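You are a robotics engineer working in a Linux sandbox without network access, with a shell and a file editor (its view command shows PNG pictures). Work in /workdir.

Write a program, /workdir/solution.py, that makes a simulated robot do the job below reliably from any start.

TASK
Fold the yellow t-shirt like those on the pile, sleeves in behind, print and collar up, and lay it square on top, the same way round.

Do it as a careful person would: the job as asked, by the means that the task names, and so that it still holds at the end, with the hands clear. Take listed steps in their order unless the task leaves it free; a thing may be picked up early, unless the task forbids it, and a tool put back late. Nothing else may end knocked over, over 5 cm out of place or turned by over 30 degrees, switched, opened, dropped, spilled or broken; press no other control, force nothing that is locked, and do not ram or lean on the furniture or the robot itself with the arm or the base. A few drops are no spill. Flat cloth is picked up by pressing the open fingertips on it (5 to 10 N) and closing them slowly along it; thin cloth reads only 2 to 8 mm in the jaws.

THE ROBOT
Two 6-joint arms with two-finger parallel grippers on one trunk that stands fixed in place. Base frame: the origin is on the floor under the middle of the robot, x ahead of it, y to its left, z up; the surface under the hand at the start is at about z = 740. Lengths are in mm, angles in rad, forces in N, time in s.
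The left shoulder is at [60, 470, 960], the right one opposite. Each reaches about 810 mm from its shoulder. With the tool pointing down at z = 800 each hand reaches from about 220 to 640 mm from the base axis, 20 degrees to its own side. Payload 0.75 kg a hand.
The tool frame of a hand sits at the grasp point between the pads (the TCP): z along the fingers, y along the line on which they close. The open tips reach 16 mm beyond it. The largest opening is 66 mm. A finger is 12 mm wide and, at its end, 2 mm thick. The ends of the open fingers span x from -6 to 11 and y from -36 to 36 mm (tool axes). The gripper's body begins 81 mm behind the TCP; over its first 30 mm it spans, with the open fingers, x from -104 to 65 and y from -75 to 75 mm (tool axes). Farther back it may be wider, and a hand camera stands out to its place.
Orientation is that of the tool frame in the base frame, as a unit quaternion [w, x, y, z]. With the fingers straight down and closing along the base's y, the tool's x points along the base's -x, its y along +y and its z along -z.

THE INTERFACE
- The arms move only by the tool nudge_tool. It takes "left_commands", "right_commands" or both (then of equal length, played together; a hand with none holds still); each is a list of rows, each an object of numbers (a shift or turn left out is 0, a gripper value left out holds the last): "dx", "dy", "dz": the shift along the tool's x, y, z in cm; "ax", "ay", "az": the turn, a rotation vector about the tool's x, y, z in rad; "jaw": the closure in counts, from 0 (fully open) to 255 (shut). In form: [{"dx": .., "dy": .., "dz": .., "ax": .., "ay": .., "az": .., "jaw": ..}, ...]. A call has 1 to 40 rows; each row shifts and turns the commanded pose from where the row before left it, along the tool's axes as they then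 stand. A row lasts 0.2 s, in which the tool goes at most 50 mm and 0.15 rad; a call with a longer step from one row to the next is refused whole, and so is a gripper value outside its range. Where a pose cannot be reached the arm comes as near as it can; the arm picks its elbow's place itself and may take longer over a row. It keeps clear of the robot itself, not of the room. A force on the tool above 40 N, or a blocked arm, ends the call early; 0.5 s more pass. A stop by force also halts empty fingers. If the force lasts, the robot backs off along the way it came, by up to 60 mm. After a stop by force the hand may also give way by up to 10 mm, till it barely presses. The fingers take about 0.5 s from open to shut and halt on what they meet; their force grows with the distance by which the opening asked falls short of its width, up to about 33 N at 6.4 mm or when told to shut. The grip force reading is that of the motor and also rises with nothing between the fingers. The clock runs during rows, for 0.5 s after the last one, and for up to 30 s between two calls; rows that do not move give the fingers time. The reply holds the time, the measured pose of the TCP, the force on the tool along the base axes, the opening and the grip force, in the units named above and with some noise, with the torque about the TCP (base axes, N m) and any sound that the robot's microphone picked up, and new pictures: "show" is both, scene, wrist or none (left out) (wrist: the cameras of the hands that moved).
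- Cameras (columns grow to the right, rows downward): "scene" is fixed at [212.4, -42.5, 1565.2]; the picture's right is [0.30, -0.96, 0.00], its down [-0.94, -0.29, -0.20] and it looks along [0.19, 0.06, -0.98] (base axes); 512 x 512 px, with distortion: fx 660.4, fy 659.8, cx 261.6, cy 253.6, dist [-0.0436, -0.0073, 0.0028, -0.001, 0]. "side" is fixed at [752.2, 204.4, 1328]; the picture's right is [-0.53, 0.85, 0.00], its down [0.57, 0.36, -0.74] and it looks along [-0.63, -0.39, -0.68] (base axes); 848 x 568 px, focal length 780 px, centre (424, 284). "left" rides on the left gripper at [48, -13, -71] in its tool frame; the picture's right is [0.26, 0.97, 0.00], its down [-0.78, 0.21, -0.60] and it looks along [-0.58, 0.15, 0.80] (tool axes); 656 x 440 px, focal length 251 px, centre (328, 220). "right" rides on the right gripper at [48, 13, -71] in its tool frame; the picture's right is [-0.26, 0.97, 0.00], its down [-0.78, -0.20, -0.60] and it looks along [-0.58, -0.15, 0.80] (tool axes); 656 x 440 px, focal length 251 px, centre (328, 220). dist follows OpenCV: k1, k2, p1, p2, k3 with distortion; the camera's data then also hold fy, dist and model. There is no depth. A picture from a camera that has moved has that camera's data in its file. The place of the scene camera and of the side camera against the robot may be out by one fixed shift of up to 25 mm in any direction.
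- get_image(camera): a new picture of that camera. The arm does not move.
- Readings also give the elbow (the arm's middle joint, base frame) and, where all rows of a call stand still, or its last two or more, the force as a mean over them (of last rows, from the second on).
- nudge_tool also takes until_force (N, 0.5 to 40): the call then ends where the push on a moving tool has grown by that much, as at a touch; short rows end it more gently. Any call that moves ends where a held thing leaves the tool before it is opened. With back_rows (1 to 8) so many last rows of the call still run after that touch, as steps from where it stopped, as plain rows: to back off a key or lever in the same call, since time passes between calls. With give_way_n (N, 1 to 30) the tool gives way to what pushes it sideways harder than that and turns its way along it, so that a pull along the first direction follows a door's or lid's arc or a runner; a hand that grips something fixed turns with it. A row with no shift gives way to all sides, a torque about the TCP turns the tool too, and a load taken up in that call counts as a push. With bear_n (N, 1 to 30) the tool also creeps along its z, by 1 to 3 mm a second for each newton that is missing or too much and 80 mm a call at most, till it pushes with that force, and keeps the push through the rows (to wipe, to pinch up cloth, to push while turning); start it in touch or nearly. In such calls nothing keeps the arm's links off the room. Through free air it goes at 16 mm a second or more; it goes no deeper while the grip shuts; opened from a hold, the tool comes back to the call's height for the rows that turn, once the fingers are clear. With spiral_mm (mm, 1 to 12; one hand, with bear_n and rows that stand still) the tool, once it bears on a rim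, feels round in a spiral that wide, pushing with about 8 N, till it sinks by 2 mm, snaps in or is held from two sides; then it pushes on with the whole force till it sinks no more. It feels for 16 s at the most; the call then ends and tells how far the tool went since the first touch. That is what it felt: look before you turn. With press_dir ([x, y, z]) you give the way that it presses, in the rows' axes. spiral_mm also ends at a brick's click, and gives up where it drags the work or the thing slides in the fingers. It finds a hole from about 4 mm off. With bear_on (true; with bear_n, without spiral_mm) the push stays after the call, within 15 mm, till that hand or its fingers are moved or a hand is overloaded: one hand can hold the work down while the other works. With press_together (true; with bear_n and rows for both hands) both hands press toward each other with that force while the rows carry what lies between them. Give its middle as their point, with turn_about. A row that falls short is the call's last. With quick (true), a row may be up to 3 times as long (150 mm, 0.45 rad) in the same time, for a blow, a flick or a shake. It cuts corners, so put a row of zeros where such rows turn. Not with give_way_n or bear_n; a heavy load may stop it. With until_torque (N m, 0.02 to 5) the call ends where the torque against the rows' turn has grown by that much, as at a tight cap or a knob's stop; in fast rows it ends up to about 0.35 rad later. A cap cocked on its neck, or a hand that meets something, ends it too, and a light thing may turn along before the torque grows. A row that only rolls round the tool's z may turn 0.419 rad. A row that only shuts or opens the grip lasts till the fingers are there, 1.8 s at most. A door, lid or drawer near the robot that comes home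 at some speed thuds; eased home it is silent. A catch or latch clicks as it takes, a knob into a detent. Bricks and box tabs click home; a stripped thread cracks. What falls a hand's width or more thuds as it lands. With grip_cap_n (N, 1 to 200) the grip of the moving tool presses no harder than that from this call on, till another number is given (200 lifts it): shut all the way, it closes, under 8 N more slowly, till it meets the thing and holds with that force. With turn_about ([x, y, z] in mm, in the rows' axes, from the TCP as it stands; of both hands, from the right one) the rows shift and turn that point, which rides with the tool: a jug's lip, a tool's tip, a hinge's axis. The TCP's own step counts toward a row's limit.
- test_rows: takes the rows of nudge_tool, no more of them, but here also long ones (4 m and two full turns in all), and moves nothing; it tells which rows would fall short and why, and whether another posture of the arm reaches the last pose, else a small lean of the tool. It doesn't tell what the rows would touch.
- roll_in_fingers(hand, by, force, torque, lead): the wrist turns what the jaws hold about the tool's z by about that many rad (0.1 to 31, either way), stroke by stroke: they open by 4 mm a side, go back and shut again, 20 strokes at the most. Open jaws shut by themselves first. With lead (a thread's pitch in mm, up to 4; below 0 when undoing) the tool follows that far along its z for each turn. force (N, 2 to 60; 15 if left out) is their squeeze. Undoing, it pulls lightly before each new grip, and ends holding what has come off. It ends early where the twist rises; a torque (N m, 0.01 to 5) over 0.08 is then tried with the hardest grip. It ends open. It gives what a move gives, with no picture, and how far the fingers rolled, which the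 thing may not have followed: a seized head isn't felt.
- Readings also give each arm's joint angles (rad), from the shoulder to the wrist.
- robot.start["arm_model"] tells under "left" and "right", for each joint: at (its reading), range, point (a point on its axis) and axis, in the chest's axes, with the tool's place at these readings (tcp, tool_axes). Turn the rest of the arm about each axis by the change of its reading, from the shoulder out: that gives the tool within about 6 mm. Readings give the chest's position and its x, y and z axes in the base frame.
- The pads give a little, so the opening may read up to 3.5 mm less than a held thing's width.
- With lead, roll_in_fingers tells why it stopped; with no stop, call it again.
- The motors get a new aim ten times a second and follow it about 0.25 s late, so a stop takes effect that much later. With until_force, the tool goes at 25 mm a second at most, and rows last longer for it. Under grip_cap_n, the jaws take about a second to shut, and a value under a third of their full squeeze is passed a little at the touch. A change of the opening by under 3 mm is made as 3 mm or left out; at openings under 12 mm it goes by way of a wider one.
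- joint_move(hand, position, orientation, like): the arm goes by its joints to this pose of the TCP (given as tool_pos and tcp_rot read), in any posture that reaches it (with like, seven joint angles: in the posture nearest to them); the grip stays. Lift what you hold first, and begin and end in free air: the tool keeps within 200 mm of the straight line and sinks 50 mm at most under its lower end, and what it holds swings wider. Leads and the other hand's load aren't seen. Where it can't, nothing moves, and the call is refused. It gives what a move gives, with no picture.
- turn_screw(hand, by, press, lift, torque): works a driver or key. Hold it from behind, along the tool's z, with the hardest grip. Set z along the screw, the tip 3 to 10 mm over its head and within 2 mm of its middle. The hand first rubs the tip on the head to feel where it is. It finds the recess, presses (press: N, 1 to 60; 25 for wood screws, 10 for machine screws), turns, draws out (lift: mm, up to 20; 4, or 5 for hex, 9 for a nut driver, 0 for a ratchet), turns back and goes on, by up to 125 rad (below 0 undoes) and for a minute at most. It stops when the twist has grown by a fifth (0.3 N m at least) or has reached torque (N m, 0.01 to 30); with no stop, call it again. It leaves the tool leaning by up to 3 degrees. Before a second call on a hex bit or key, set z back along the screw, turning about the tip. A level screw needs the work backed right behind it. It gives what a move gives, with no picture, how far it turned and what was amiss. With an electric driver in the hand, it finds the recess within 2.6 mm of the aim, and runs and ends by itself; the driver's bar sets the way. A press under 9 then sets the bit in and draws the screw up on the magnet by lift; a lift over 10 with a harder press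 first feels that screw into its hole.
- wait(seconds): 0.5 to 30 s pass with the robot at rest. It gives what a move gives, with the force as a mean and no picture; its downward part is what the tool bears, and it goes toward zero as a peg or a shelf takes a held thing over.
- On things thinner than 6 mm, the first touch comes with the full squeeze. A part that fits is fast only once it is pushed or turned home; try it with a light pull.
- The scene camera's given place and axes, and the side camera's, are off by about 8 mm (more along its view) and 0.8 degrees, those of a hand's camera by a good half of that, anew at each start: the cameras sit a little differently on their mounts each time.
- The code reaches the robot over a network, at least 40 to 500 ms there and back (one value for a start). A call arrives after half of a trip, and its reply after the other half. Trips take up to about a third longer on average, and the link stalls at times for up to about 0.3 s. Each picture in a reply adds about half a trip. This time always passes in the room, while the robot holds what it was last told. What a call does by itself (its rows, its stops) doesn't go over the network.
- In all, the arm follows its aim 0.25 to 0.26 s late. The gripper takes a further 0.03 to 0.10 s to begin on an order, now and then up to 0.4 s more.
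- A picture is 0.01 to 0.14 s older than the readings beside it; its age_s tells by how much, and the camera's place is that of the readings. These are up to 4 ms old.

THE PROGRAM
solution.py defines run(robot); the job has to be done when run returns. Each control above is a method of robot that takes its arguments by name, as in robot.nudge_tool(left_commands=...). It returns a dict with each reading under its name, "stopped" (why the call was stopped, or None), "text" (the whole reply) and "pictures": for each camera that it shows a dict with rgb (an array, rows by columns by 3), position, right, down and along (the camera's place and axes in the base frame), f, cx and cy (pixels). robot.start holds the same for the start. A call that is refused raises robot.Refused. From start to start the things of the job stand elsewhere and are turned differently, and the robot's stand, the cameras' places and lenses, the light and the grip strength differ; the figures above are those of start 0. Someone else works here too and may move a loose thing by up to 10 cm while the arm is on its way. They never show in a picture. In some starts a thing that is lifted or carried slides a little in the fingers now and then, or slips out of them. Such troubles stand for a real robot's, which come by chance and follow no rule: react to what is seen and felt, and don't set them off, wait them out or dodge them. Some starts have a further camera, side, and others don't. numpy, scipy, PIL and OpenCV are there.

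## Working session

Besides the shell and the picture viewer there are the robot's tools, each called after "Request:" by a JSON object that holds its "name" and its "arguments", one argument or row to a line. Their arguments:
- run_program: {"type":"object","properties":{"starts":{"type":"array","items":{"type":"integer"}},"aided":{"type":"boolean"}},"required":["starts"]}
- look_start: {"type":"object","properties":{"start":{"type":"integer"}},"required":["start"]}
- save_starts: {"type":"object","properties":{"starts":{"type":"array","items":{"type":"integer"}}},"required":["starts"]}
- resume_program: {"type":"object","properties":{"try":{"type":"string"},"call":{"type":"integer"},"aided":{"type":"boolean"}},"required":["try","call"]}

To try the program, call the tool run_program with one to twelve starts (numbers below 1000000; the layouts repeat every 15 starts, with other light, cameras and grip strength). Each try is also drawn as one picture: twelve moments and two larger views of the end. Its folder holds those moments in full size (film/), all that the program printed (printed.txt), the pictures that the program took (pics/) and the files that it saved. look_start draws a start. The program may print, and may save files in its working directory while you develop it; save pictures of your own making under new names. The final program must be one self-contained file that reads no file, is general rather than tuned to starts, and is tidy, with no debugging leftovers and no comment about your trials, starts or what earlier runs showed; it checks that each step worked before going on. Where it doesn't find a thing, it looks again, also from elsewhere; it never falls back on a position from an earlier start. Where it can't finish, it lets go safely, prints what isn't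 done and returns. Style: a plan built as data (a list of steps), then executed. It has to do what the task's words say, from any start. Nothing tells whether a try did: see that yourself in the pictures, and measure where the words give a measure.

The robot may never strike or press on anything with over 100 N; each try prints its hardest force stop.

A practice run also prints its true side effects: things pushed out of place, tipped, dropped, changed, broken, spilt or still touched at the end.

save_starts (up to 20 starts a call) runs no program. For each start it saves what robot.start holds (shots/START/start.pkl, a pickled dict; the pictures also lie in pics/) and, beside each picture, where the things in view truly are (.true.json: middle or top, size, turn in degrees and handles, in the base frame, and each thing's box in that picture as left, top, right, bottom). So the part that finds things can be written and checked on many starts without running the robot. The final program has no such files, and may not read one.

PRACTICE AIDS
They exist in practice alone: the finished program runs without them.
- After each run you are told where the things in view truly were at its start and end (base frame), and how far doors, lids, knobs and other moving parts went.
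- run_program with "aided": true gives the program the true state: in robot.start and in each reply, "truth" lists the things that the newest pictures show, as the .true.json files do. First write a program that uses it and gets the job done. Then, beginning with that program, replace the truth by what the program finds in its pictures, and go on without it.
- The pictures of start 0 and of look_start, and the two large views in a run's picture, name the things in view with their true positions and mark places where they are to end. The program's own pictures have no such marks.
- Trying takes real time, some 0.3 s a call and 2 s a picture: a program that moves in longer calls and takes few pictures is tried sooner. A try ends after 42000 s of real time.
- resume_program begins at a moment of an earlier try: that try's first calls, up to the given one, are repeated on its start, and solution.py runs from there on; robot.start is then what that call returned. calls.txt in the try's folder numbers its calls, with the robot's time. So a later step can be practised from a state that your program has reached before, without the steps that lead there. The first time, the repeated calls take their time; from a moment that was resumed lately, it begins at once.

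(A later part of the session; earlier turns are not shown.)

```bash
cd /workdir; ls; ls runs; cat dev/lib1.py
```

```text
dev
pics
runs
shots
solution.py
start0
tmp
002_start0
003_start0
003_start7
003_start9
004_start0
004_start10
004_start11
004_start12
004_start13
004_start14
004_start3
004_start4
004_start7
004_start8
005_start0
005_start11
005_start12
005_start13
005_start4
005_start7
005_start8
005_start9
006_start0
006_start1
006_start10
006_start11
006_start12
006_start14
006_start2
006_start3
006_start4
006_start8
006_start9
import numpy as np, cv2, time, pickle
from scipy.spatial.transform import Rotation as Rot
HANDS=('left','right')
SH={'left':np.array([60,470,960.]),'right':np.array([60,-470,960.])}
np.set_printoptions(precision=1,suppress=True,linewidth=200)
LOG=open('log.txt','w')
def log(*a): print(*a,file=LOG,flush=True)
def qmat(q): return Rot.from_quat([q[1],q[2],q[3],q[0]]).as_matrix()
def unit(deg): return np.array([np.cos(np.radians(deg)),np.sin(np.radians(deg)),0.])
def ang(v): return np.degrees(np.arctan2(v[1],v[0]))
def wrap(a,p=360): return (a+p/2)%p-p/2
DOWN=np.diag([-1.,1,-1]); UP=np.array([0,0,1.])
def down(yaw=0,tilt=0,toward=None):
    R=Rot.from_euler('z',yaw,degrees=True).as_matrix()@DOWN
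    return Rot.from_rotvec(np.radians(tilt)*unit((yaw if toward is None else toward)-90)).as_matrix()@R
def reach(h,P,R): return np.linalg.norm(P-200*R[:,2]-SH[h])
def J(w): return 255*(1-w/66)
def lean(h,P,R,lim=580):
    head=ang(P-SH[h])
    for t in range(0,61):
        Q=Rot.from_rotvec(np.radians(t)*unit(head-90)).as_matrix()@R
        if reach(h,P,Q)<=lim: break
    return np.array(P,float),Q
class Bot:
    def __init__(s,robot):
        s.r=robot; s.last=robot.start; s.truth=robot.start.get('truth'); s.moved=HANDS; s.n=0
        s.cmd={h:s.meas(h) for h in HANDS}
        for h in HANDS:
            if np.linalg.norm(Rot.from_matrix(s.cmd[h][1].T@DOWN).as_rotvec())<0.05: s.cmd[h]=(s.cmd[h][0],DOWN.copy())
    def meas(s,h): return np.array(s.last[h+'_tool_pos'],float),qmat(s.last[h+'_tcp_rot'])
    def sync(s,h): s.cmd[h]=s.meas(h)
    def rep(s,tag=''):
        l=s.last
        log(f"[{tag}] t={l['time_s']:.1f} wall={time.time()%10000:.0f}",l['stopped'] or '')
        for h in s.moved:
            p,R=s.meas(h); c,C=s.cmd[h]
            log('   ',h,p,'err',p-c,'rot',np.degrees(Rot.from_matrix(R@C.T).as_rotvec()),'F',l[h+'_wrist_force'],'open',l[h+'_opening'],l[h+'_grip_force'],'r%.0f'%reach(h,c,C))
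    def rows(s,h,poses):
        p,R=s.cmd[h]; out=[]
        for P,Q,j in poses:
            d=R.T@(P-p)/10; a=Rot.from_matrix(R.T@Q).as_rotvec()
            row=dict(dx=d[0],dy=d[1],dz=d[2],ax=a[0],ay=a[1],az=a[2]); row={k:float(v) for k,v in row.items()}
            if j is not None: row['jaw']=int(round(j))
            out.append(row); p,R=P,Q
        return out
    def play(s,paths,tag='',**kw):
        n=len(next(iter(paths.values()))); s.moved=list(paths)
        for k in range(0,n,40):
            args={h+'_commands':s.rows(h,paths[h][k:k+40]) for h in paths}
            s.last=s.r.nudge_tool(**args,**kw)
            for h in paths: s.cmd[h]=tuple(paths[h][k:k+40][-1][:2])
            if s.last['stopped']: break
        s.rep(tag)
        extra=[l for l in s.last['text'].split('\n') if not l.startswith(('left','right','chest','time_s','stopped'))]
        if extra: log('    text:',extra)
        if s.last['stopped']:
            print('STOP',tag,s.last['stopped'][:70])
            for h in paths: s.sync(h)
        return s.last
    def line(s,start,goal,n,j=None):
        (p,R),(P,Q)=start,goal; P=np.array(P,float); rv=Rot.from_matrix(Q@R.T).as_rotvec()
        return [(p+(P-p)*t,Rot.from_rotvec(rv*t).as_matrix()@R,j) for t in np.arange(1,n+1)/n]
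    def path(s,ways,step=40,jaw=None):
        """ways: {hand:[(P,R),...]} equal counts"""
        cur={h:s.cmd[h] for h in ways}; out={h:[] for h in ways}
        for k in range(len(next(iter(ways.values())))):
            G={h:(np.array(w[k][0],float),cur[h][1] if w[k][1] is None else w[k][1]) for h,w in ways.items()}
            st=step[k] if isinstance(step,(list,tuple)) else step
            n=max([1]+[int(np.ceil(max(np.linalg.norm(G[h][0]-cur[h][0])/st,np.linalg.norm(Rot.from_matrix(G[h][1]@cur[h][1].T).as_rotvec())/0.14))) for h in G])
            for h in G: out[h]+=s.line(cur[h],G[h],n,jaw); cur[h]=G[h]
        return out
    def via(s,ways,step=40,jaw=None,tag='',**kw): return s.play(s.path(ways,step,jaw),tag,**kw)
    def go(s,goals,step=40,jaw=None,tag='',**kw): return s.via({h:[g] for h,g in goals.items()},step,jaw,tag,**kw)
    def jaws(s,hands,vals,tag='',**kw):
        return s.play({h:[(*s.cmd[h],j) for j in vals] for h in hands},tag,**kw)
    def snap(s,tag,*cams):
        out={}
        for c in cams:
            r=s.r.get_image(camera=c); out[c]=r['pictures'][c]; s.n+=1
            cv2.imwrite(f's{s.n:02d}_{tag}_{c}.png',out[c]['rgb'][:,:,::-1])
            if r.get('truth'): s.truth=r['truth']
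        return out
class Frame:
    def __init__(s,o,yaw): s.o=np.array([o[0],o[1],0.]); s.yaw=yaw
    def __call__(s,u,v,z=0): return s.o+u*unit(s.yaw)+v*unit(s.yaw+90)+z*UP
    @staticmethod
    def at(uv,xy,yaw): return Frame(np.array([*xy,0.])-uv[0]*unit(yaw)-uv[1]*unit(yaw+90),yaw)
MODEL={'hemR':(3,-166.5),'hemL':(3,166.5),'tipL':(349.5,252.5),'tipR':(349.5,-252.5),'neck':(437.5,0)}
def tshirt(b): return [t for t in b.truth if t['name']=='yellow t-shirt'][0]
def tpoints(b):
    t=tshirt(b); return dict(zip(('hemR','hemL','tipL','tipR','neck'),np.array(t['own_corners']+[t['neck']])))
def tframe(b,names=MODEL):
    T=tpoints(b); A=np.array([MODEL[n] for n in names]); B=np.array([T[n][:2] for n in names])
    a=(A-A.mean(0))@[1,1j]; c=(B-B.mean(0))@[1,1j]
    return Frame.at(A.mean(0),B.mean(0),np.degrees(np.angle((c*a.conj()).sum())))
LAYOUT={(450,47):0,(427,-38):1,(441,-34):2,(462,154):3,(470,106):4,(414,-38):5,(427,-68):6,(436,70):7,(439,106):8,(429,23):9,(447,139):10,(459,93):11,(437,91):12,(431,71):13,(462,153):14}
def layout(robot):
    c=np.array(robot.start['truth'][0]['centre'][:2]); return LAYOUT[min(LAYOUT,key=lambda k:np.linalg.norm(c-k))]
def tipz(R): return 742-16*R[2,2]+8*abs(R[2,0])
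def atz(P,z): return np.array([P[0],P[1],z],float)
def park(b,hands=HANDS):
    b.via({h:[(atz(b.cmd[h][0],max(860,b.cmd[h][0][2])),None),([330,430 if h=='left' else -340,950],down(-30 if h=='left' else 30))] for h in hands},step=45,tag='park')
def state(b,tag,*more):
    b.snap(tag,*more,'side','scene'); t=tshirt(b); log(tag,{k:t[k] for k in ('centre','own_corners','neck','top_z','lies_open','corners')})
def slide(b,F,G,pts,pivot=(232,0),z=0,w=50):
    turn=G.yaw-F.yaw; a,c=F(*pivot),G(*pivot)
    n=int(np.ceil(max(abs(turn)/5,np.linalg.norm(c-a)/16,1)))
    def at(h,t,dz):
        H=Frame.at(pivot,(a+(c-a)*t)[:2],F.yaw+turn*t); P=H(*pts[h],758+z)
        P,R=lean(h,P,down(ang(Frame.at(pivot,((a+c)/2)[:2],F.yaw+turn/2)(*pts[h])-SH[h])+turn*(t-.5)),585)
        return P+UP*dz,R
    b.via({h:[at(h,0,70),at(h,0,-3)] for h in pts},step=[45,20],jaw=J(w),tag='on')
    b.play({h:[(*at(h,0,-3),None)]*2+[(*at(h,k/n,-3),None) for k in range(1,n+1)]+[(*at(h,1,-3),None)] for h in pts},'slide',bear_n=5)
def pinch(b,goals,w,z=0,look=None):
    b.via({h:[(atz(P,tipz(R)+z+70),R),(atz(P,tipz(R)+z+14),R)] for h,(P,R) in goals.items()},step=[45,20],jaw=J(w),tag='above')
    fix={h:(P-b.meas(h)[0])*[.6,.6,0] for h,(P,R) in goals.items()}
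    b.go({h:(atz(P,tipz(R)+z-6)+fix[h],R) for h,(P,R) in goals.items()},step=10,tag='on')
    if look: b.snap(look+'0',*goals)
    ws=[x for x in np.arange(w-7,8,-7)]+[0,0]
    b.jaws(list(goals),[J(x) for x in ws],'close',bear_n=7)
    if look: b.snap(look+'1',*goals)
```

```bash
cd /workdir; cat dev/e5.py; cat dev/util.py; cat dev/mont.py; ls runs/006_start10
```

```text
ROT={0:{'right':(140,-130),'left':(300,130)},9:{'right':(45,-130),'left':(300,195)},2:{'right':(60,-135),'left':(385,130)},1:{'right':(130,-135),'left':(330,200)}}
# hem angle, hem opening, hem end tilt, sleeve grip, opening, end tilt
SEQ={3:(0,28,0,'mid',28,0),14:(0,28,30,'mid',28,25),10:(45,28,15,'tip',28,15),4:(0,40,15,'mid',40,15),8:(45,40,30,'mid',22,0),11:(90,28,0,'low',28,0),12:(0,28,15,'mid',28,-20)}
def fold1(b,h,F,sg,g,cdir,w,tilt,tag,lean0=0,end=None,line=90):
    out=F.yaw+sg*90
    yaw=wrap(F.yaw+sg*cdir+90,180)
    R=down(yaw,lean0,yaw+180)
    P=F(g[0],sg*g[1])
    pinch(b,{h:(P+16*R[:,2]*[-1,-1,0],R)},w,look=tag)
    n=20; D=g[1]-line; pts=[]
    for t in np.arange(1,n+1)/n:
        s=np.cos(np.pi*t); vv=line+D*s+(-3+6*t); hh=(D*0.85-w/2+8)*(np.sin(np.pi*t)*.6+.4*(1-abs(s)))
        P=F(g[0],sg*vv,760+hh+12*t)+16*R[:,2]*[-1,-1,0]
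        Q=Rot.from_rotvec(np.radians(tilt*t)*unit(out-90)).as_matrix()@R
        pts.append((*lean(h,P,Q,590),None))
    b.play({h:pts},'fold'); b.snap(tag+'end',h)
    b.jaws([h],[J(22)],'open')
    b.go({h:(b.cmd[h][0]-40*b.cmd[h][1][:,2],None)},step=14,tag='out')
def run(robot):
    b=Bot(robot); L=layout(robot)
    if L in ROT:
        slide(b,tframe(b),Frame.at((232,0),(490,60),90),ROT[L],w=66)
        park(b); state(b,'B'); return
    ha,w,tilt,kind,w2,tilt2=SEQ[L]; log(SEQ[L])
    b.go({'right':([330,-340,950],down(30))})
    F=tframe(b); m=7+w/2
    hem={0:(14,169-m),45:(0.707*(m+10),169-0.707*(m+10)),90:(m,169-13)}[ha]
    fold1(b,'left',F,1,hem,90+ha,w,tilt,'H',lean0=25)
    park(b,['left']); state(b,'A')
    F=tframe(b,('hemR','tipL','tipR','neck')); m=7+w2/2; cn=np.array([-.443,.896]); ca=np.array([.896,.443])
    sl=np.array([303,233])-m*cn+{'mid':0,'tip':30,'low':-20}[kind]*ca
    fold1(b,'left',F,1,sl,116,w2,tilt2,'S')
    park(b,['left']); state(b,'B')
import pickle, json, numpy as np, cv2, glob
def load(i): return pickle.load(open(f'/workdir/shots/{i}/start.pkl','rb'))
def truth(i):
    return json.load(open(f'/workdir/shots/{i}/pics/000_scene.true.json'))['things']
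def project(c,P):
    P=np.asarray(P,float)
    d=P-np.array(c['position'])
    z=d@np.array(c['along']); x=d@np.array(c['right'])/z; y=d@np.array(c['down'])/z
    if c.get('dist') is not None:
        k1,k2,p1,p2,k3=c['dist']; r2=x*x+y*y; g=1+k1*r2+k2*r2*r2+k3*r2**3
        x,y=x*g+2*p1*x*y+p2*(r2+2*x*x), y*g+p1*(r2+2*y*y)+2*p2*x*y
    u=c['cx']+c['f']*x; v=c['cy']+c.get('fy',c['f'])*y
    u=np.where(z>0,u,-1e4)
    return np.stack([u,v],-1)
def ortho(c,z=742,x0=100,x1=800,y0=-700,y1=500,s=1.0):
    xs=np.arange(x1,x0,-s); ys=np.arange(y1,y0,-s)
    Y,X=np.meshgrid(ys,xs)
    uv=project(c,np.stack([X,Y,np.full_like(X,z)],-1)).astype(np.float32)
    return cv2.remap(np.ascontiguousarray(c['rgb'][:,:,::-1]),uv[...,0],uv[...,1],cv2.INTER_LINEAR)
def grid(im,x0=100,x1=800,y0=-700,y1=500,s=1.0):
    for x in range(int(np.ceil(x0/100))*100,x1,100):
        r=int((x1-x)/s); cv2.line(im,(0,r),(im.shape[1],r),(255,255,255),1); cv2.putText(im,str(x),(2,r-2),0,0.4,(255,255,255),1)
    for y in range(int(np.ceil(y0/100))*100,y1,100):
        r=int((y1-y)/s); cv2.line(im,(r,0),(r,im.shape[0]),(255,255,255),1); cv2.putText(im,str(y),(r+2,10),0,0.4,(255,255,255),1)
    return im
import sys, cv2, numpy as np, glob, os
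def mont(files,out,n=3,w=640,asp=None):
    ims=[]; src=[cv2.imread(f) for f in files]
    h=int(w*(asp or np.median([i.shape[0]/i.shape[1] for i in src])))
    for f,im in zip(files,src):
        s=min(w/im.shape[1],h/im.shape[0])
        im=cv2.resize(im,None,fx=s,fy=s,interpolation=cv2.INTER_AREA); c=np.zeros((h,w,3),np.uint8); c[:im.shape[0],:im.shape[1]]=im[:h,:w]
        st=[p for p in f.split('/') if 'start' in p]
        cv2.putText(c,(st[0].split('start')[-1]+':' if st else '')+os.path.basename(f)[:-4],(4,16),0,0.5,(255,255,255),1); ims.append(c)
    while len(ims)%n: ims.append(ims[0]*0)
    cv2.imwrite(out,np.vstack([np.hstack(ims[k:k+n]) for k in range(0,len(ims),n)]))
if __name__=='__main__':
    n=int(sys.argv[1]); w=int(sys.argv[2]); mont(sys.argv[3:],'/workdir/tmp/m.png',n,w)
calls.txt
film
film.png
log.txt
pics
printed.txt
s01_H0_left.png
s02_H1_left.png
s03_Hend_left.png
s04_A_side.png
s05_A_scene.png
s06_S0_left.png
s07_S1_left.png
s08_Send_left.png
s09_B_side.png
s10_B_scene.png
solution.py
```

```bash
cd /workdir; python3 dev/mont.py 4 450 runs/006_start{0,9,2,1}/s*_B_scene.png runs/006_start{3,14,10,4,8,11,12}/s*_B_scene.png; cp tmp/m.png tmp/m1.png; python3 dev/mont.py 4 450 runs/006_start{3,14,10,4,8,11,12}/s*_A_scene.png; cp tmp/m.png tmp/m2.png; python3 dev/mont.py 3 600 runs/006_start{10,8}/s*_left.png
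```

```text
(no output)
```

View /workdir/tmp/m1.png

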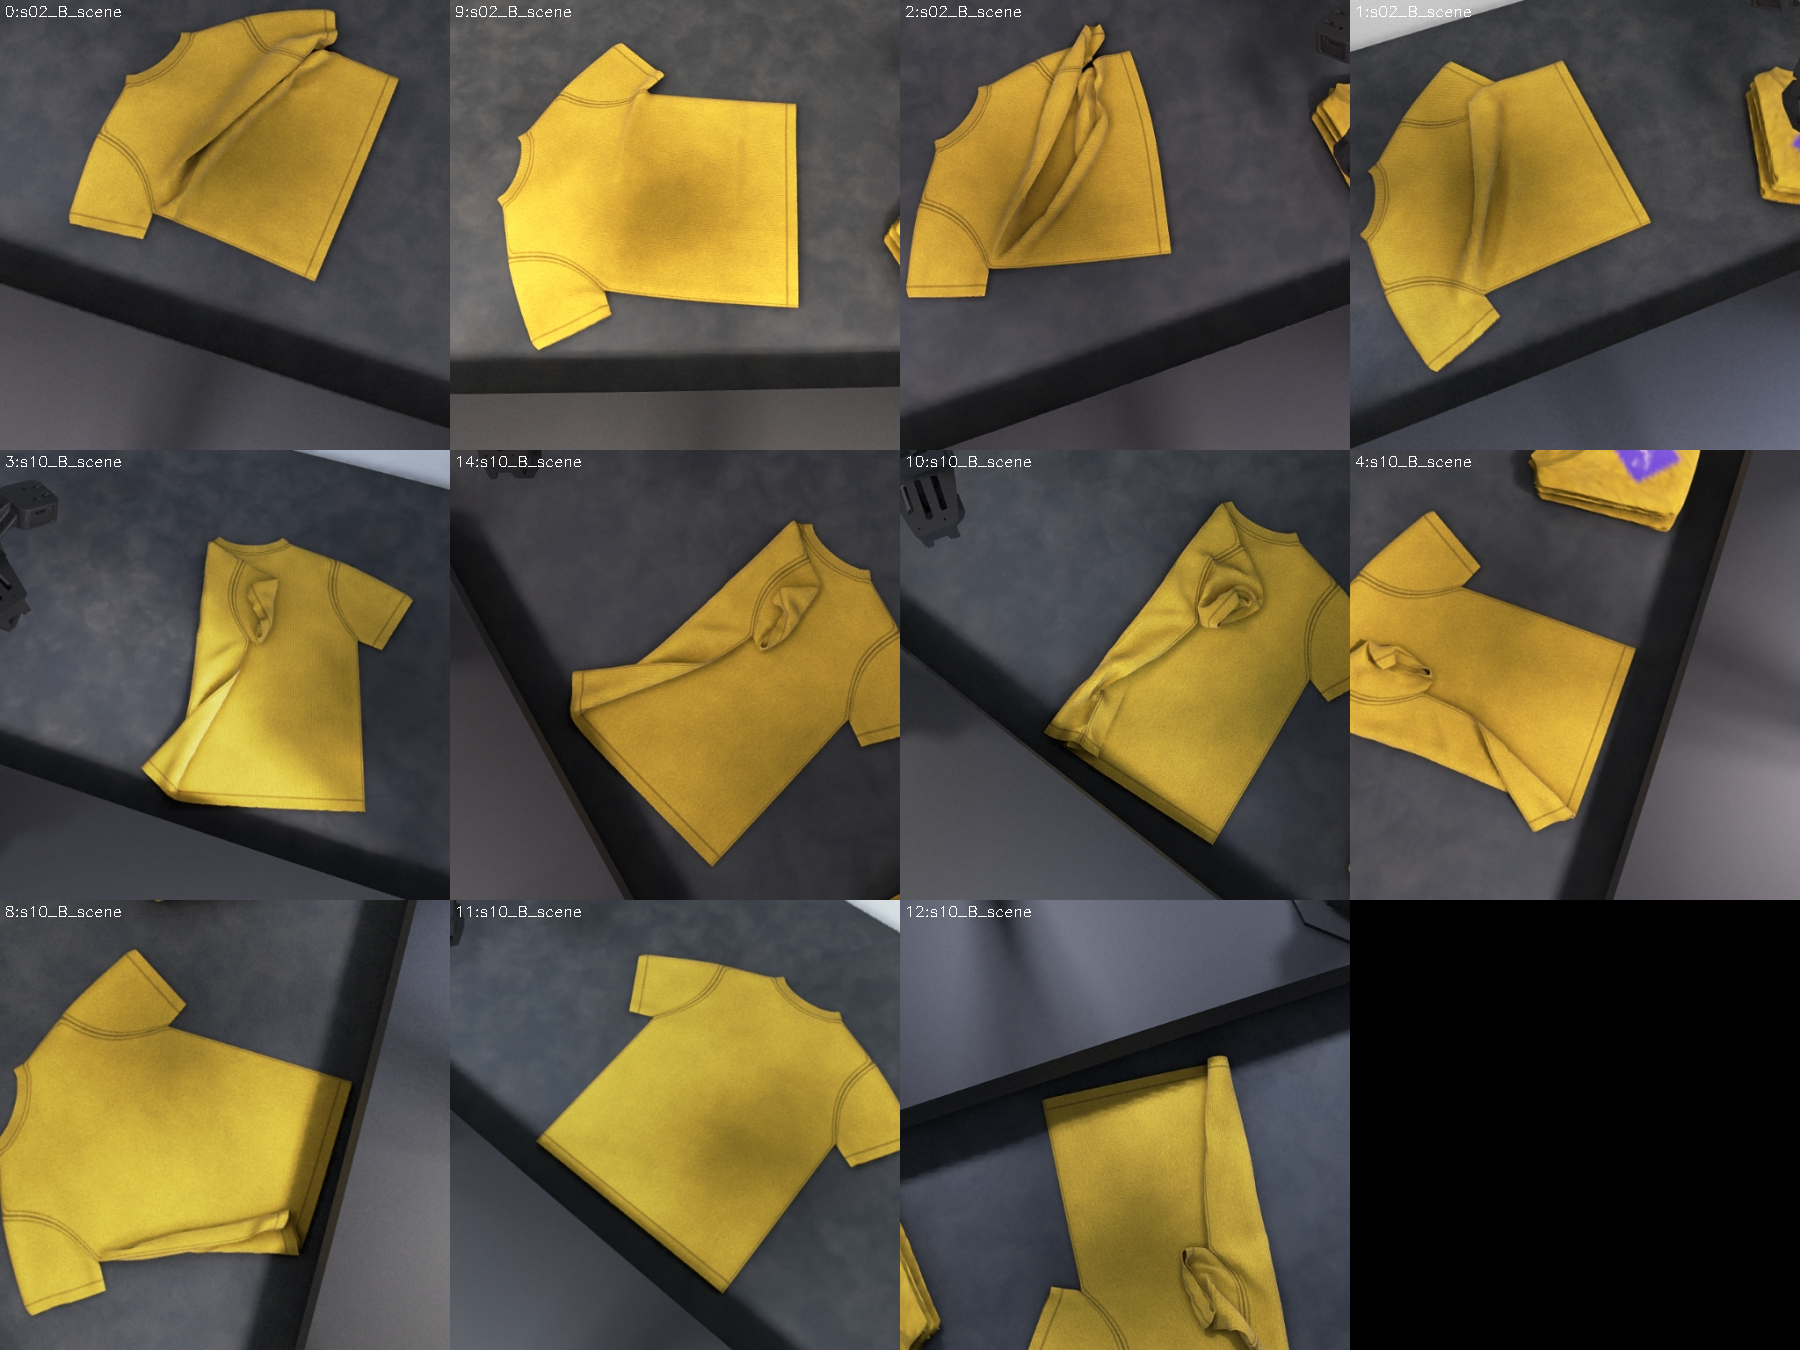

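View /workdir/tmp/m2.png

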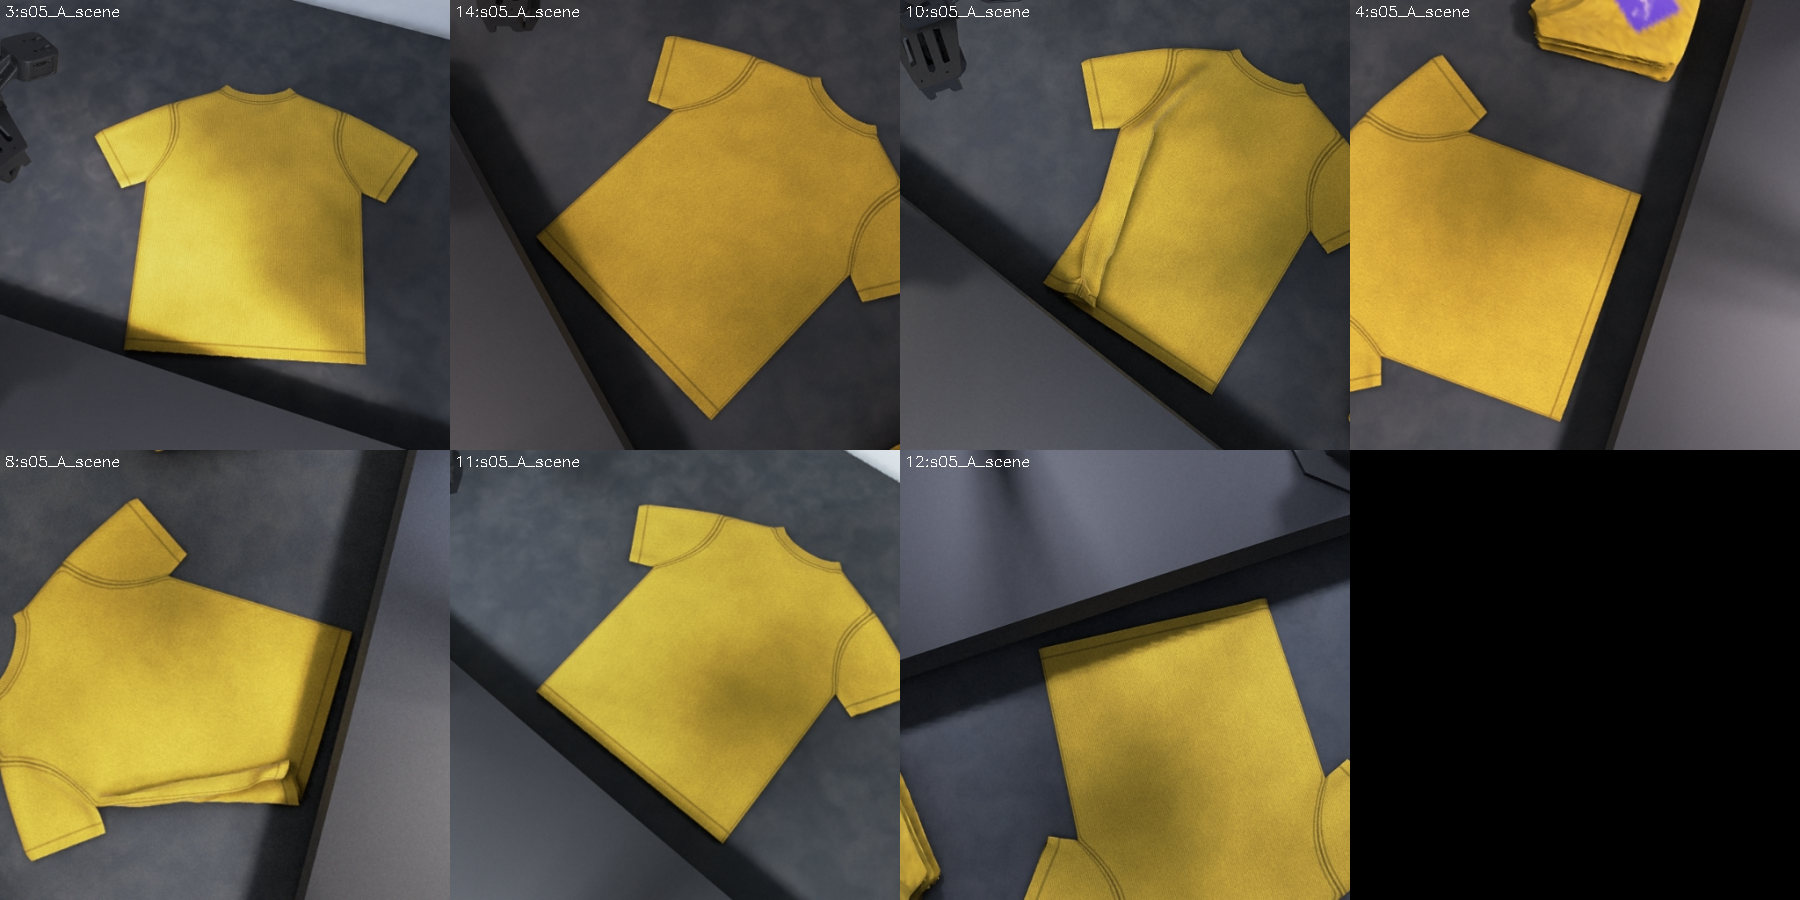

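View /workdir/tmp/m.png

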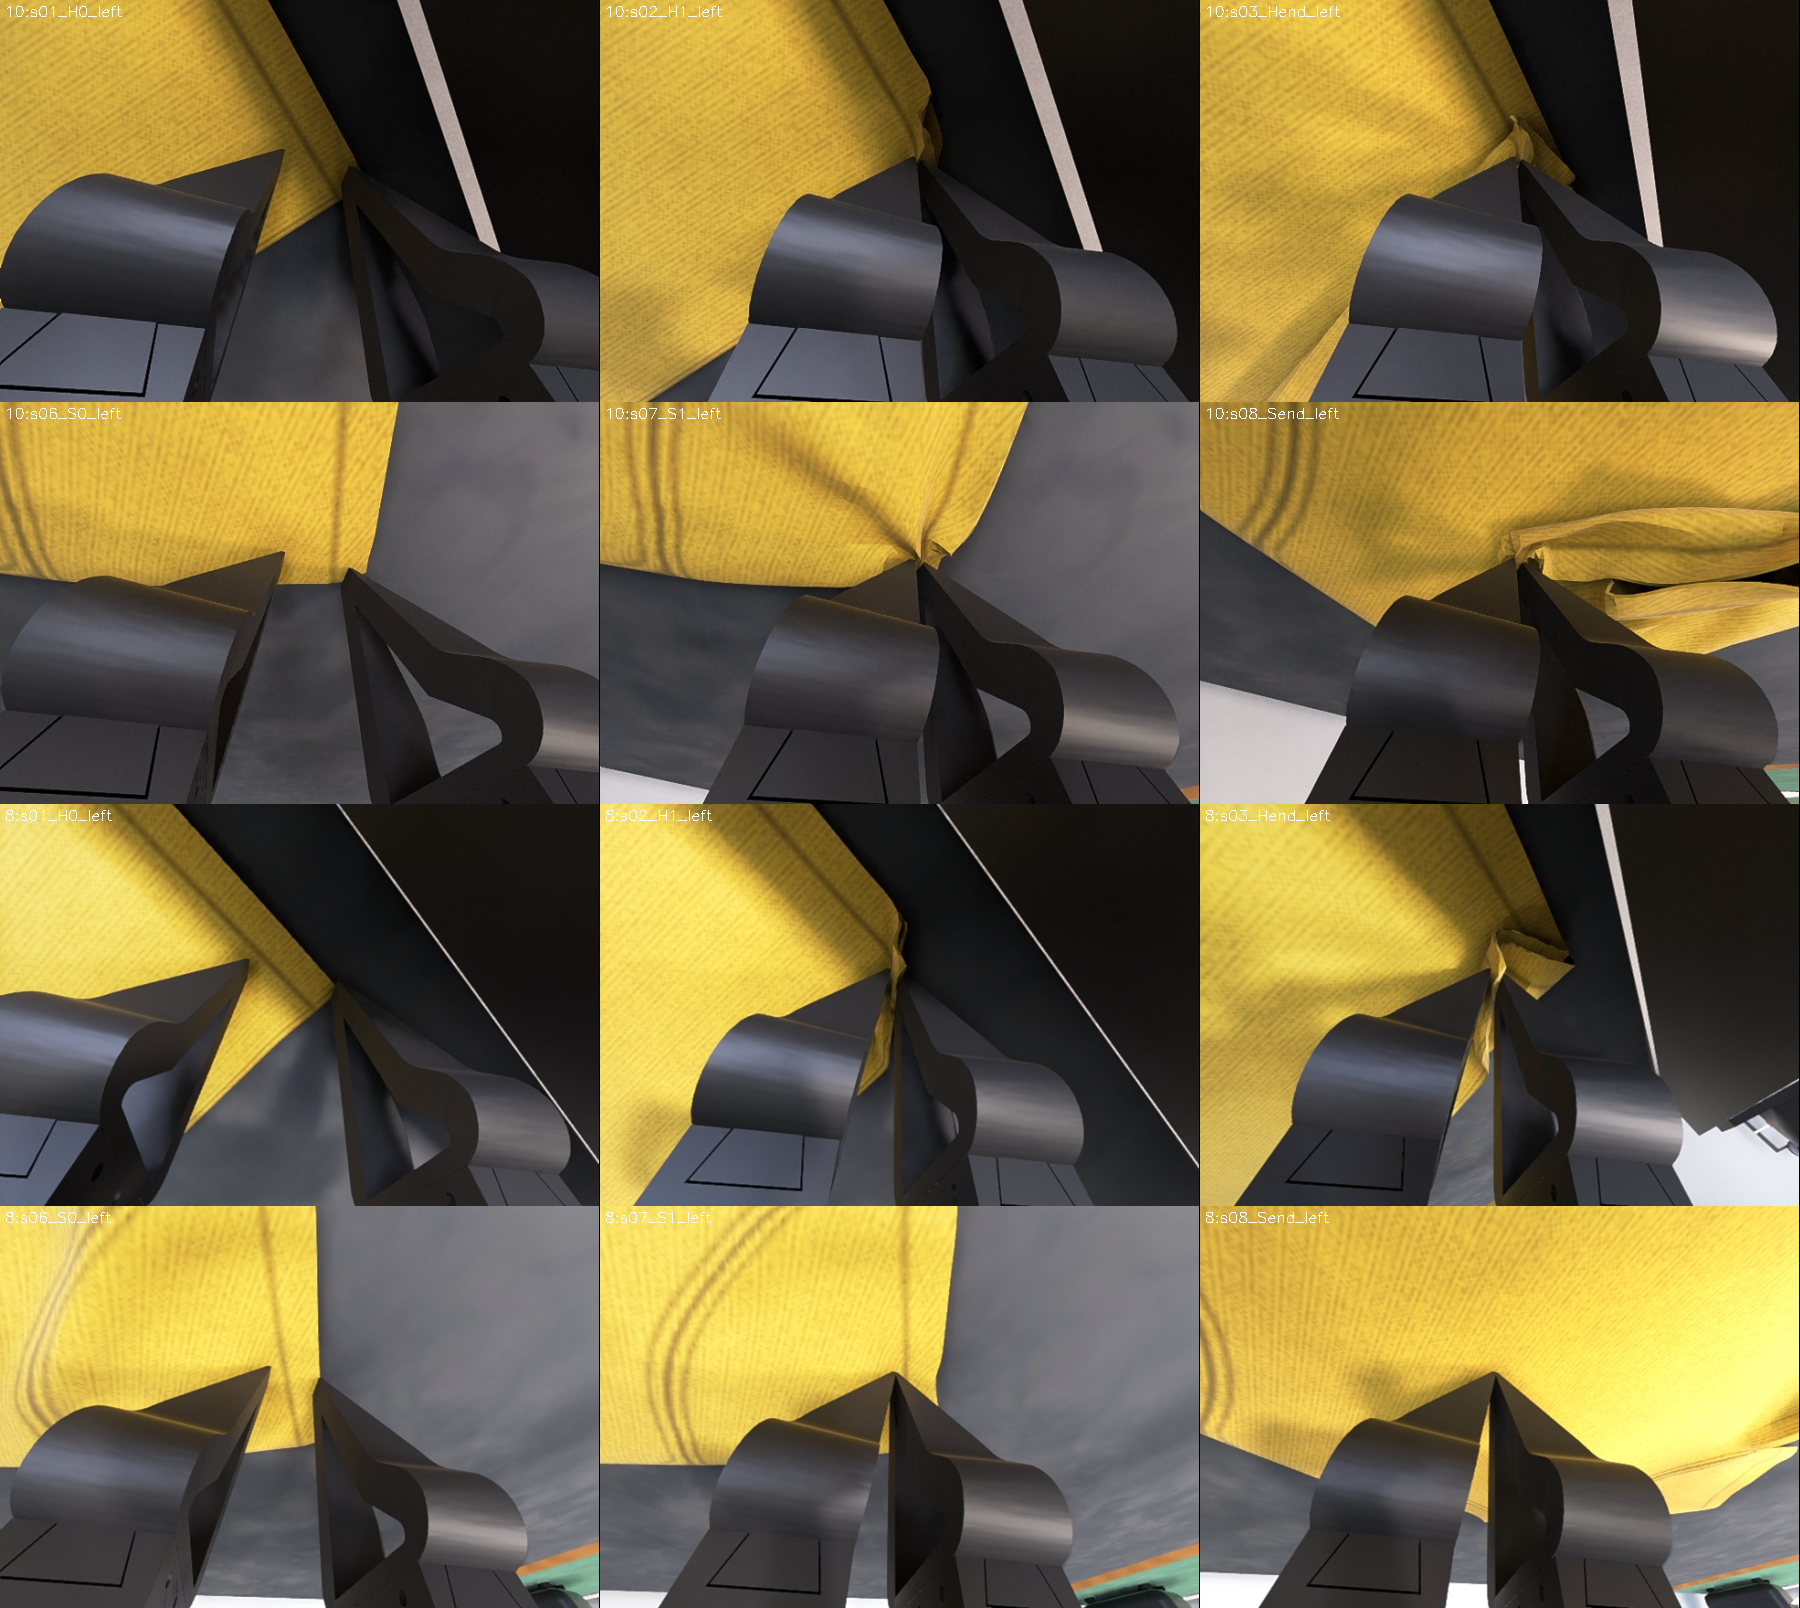

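```bash
cd /workdir; cat dev/e4.py; ls runs/005_start0; python3 dev/mont.py 4 450 $(for s in 0 11 12 13 4 7 8 9; do ls runs/005_start$s/s*_scene.png | tail -1; done)
```

```text
# hem closing angle from v (deg, toward the corner), sleeve grip, opening, end tilt
V={0:(0,'mid',28,0),7:(0,'mid',28,25),9:(45,'mid',28,0),11:(90,'mid',28,0),13:(0,'tip',28,0),12:(0,'tip',28,25),8:(0,'mid',40,15),4:(45,'tip',22,15)}
def side_fold(b,F,sg,v,tag):
    ha,kind,w,tilt=v
    out=lambda d:F.yaw+sg*d      # direction at d deg from u toward the outer side
    m=7+w/2
    hem={0:(13,169-m),45:(0.707*(m+8),169-0.707*(m+8)),90:(m,169-12)}[ha]; hdir=out(90+ha)
    cn=np.array([-.443,.896])
    if kind=='mid': sl=np.array([303,233])-m*cn; sdir=out(116)
    else: sl=np.array([350,256])-m*cn-18*np.array([.896,.443]); sdir=out(116)
    grips={'right':(hem,hdir),'left':(sl,sdir)}
    yaw={h:ang(F(g[0],sg*g[1])-SH[h]) for h,(g,d) in grips.items()}
    yaw={h:(60 if h=='right' else -60)+wrap(grips[h][1]+90-(60 if h=='right' else -60),180) for h in grips}
    pinch(b,{h:(F(g[0],sg*g[1]),down(yaw[h])) for h,(g,d) in grips.items()},w,look=tag)
    n=20; paths={}
    for h,(g,d) in grips.items():
        D=g[1]-90; pts=[]
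        for t in np.arange(1,n+1)/n:
            s=np.cos(np.pi*t); vv=90+D*s+(-3+6*t); hh=(D*0.85-w/2+8)*(np.sin(np.pi*t)*.6+.4*(1-abs(s)))
            P=F(g[0],sg*vv,760+hh+12*t)
            pts.append((*lean(h,P,down(yaw[h],tilt*t,out(90)),595),None))
        paths[h]=pts
    b.play({h:p[:10] for h,p in paths.items()},'half'); b.snap(tag+'half','side')
    b.play({h:p[10:] for h,p in paths.items()},'fold'); b.snap(tag+'end','left','right')
    b.jaws(HANDS,[J(22)],'open')
    b.go({h:(b.cmd[h][0]+[0,0,30]-12*unit(out(90)),None) for h in HANDS},step=12,tag='out')
    park(b); state(b,tag)
def run(robot):
    b=Bot(robot); v=V[layout(robot)]; log(v)
    slide(b,tframe(b),Frame.at((232,0),(495,85),90),{'right':(110,-50),'left':(350,50)})
    park(b); state(b,'turned')
    side_fold(b,tframe(b),1,v,'A')
    slide(b,tframe(b,('hemR','tipR','neck')),Frame.at((232,0),(315,85),90),{'right':(90,-20),'left':(400,-70)})
    park(b); state(b,'slid')
    side_fold(b,tframe(b,('hemR','tipR','neck')),-1,v,'B')
calls.txt
film
film.png
log.txt
pics
printed.txt
s01_turned_side.png
s02_turned_scene.png
s03_A0_right.png
s04_A0_left.png
s05_A1_right.png
s06_A1_left.png
s07_Ahalf_side.png
s08_Aend_left.png
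s09_Aend_right.png
s10_A_side.png
s11_A_scene.png
s12_slid_side.png
s13_slid_scene.png
s14_B0_right.png
s15_B0_left.png
s16_B1_right.png
s17_B1_left.png
s18_Bhalf_side.png
s19_Bend_left.png
s20_Bend_right.png
s21_B_side.png
s22_B_scene.png
solution.py
```

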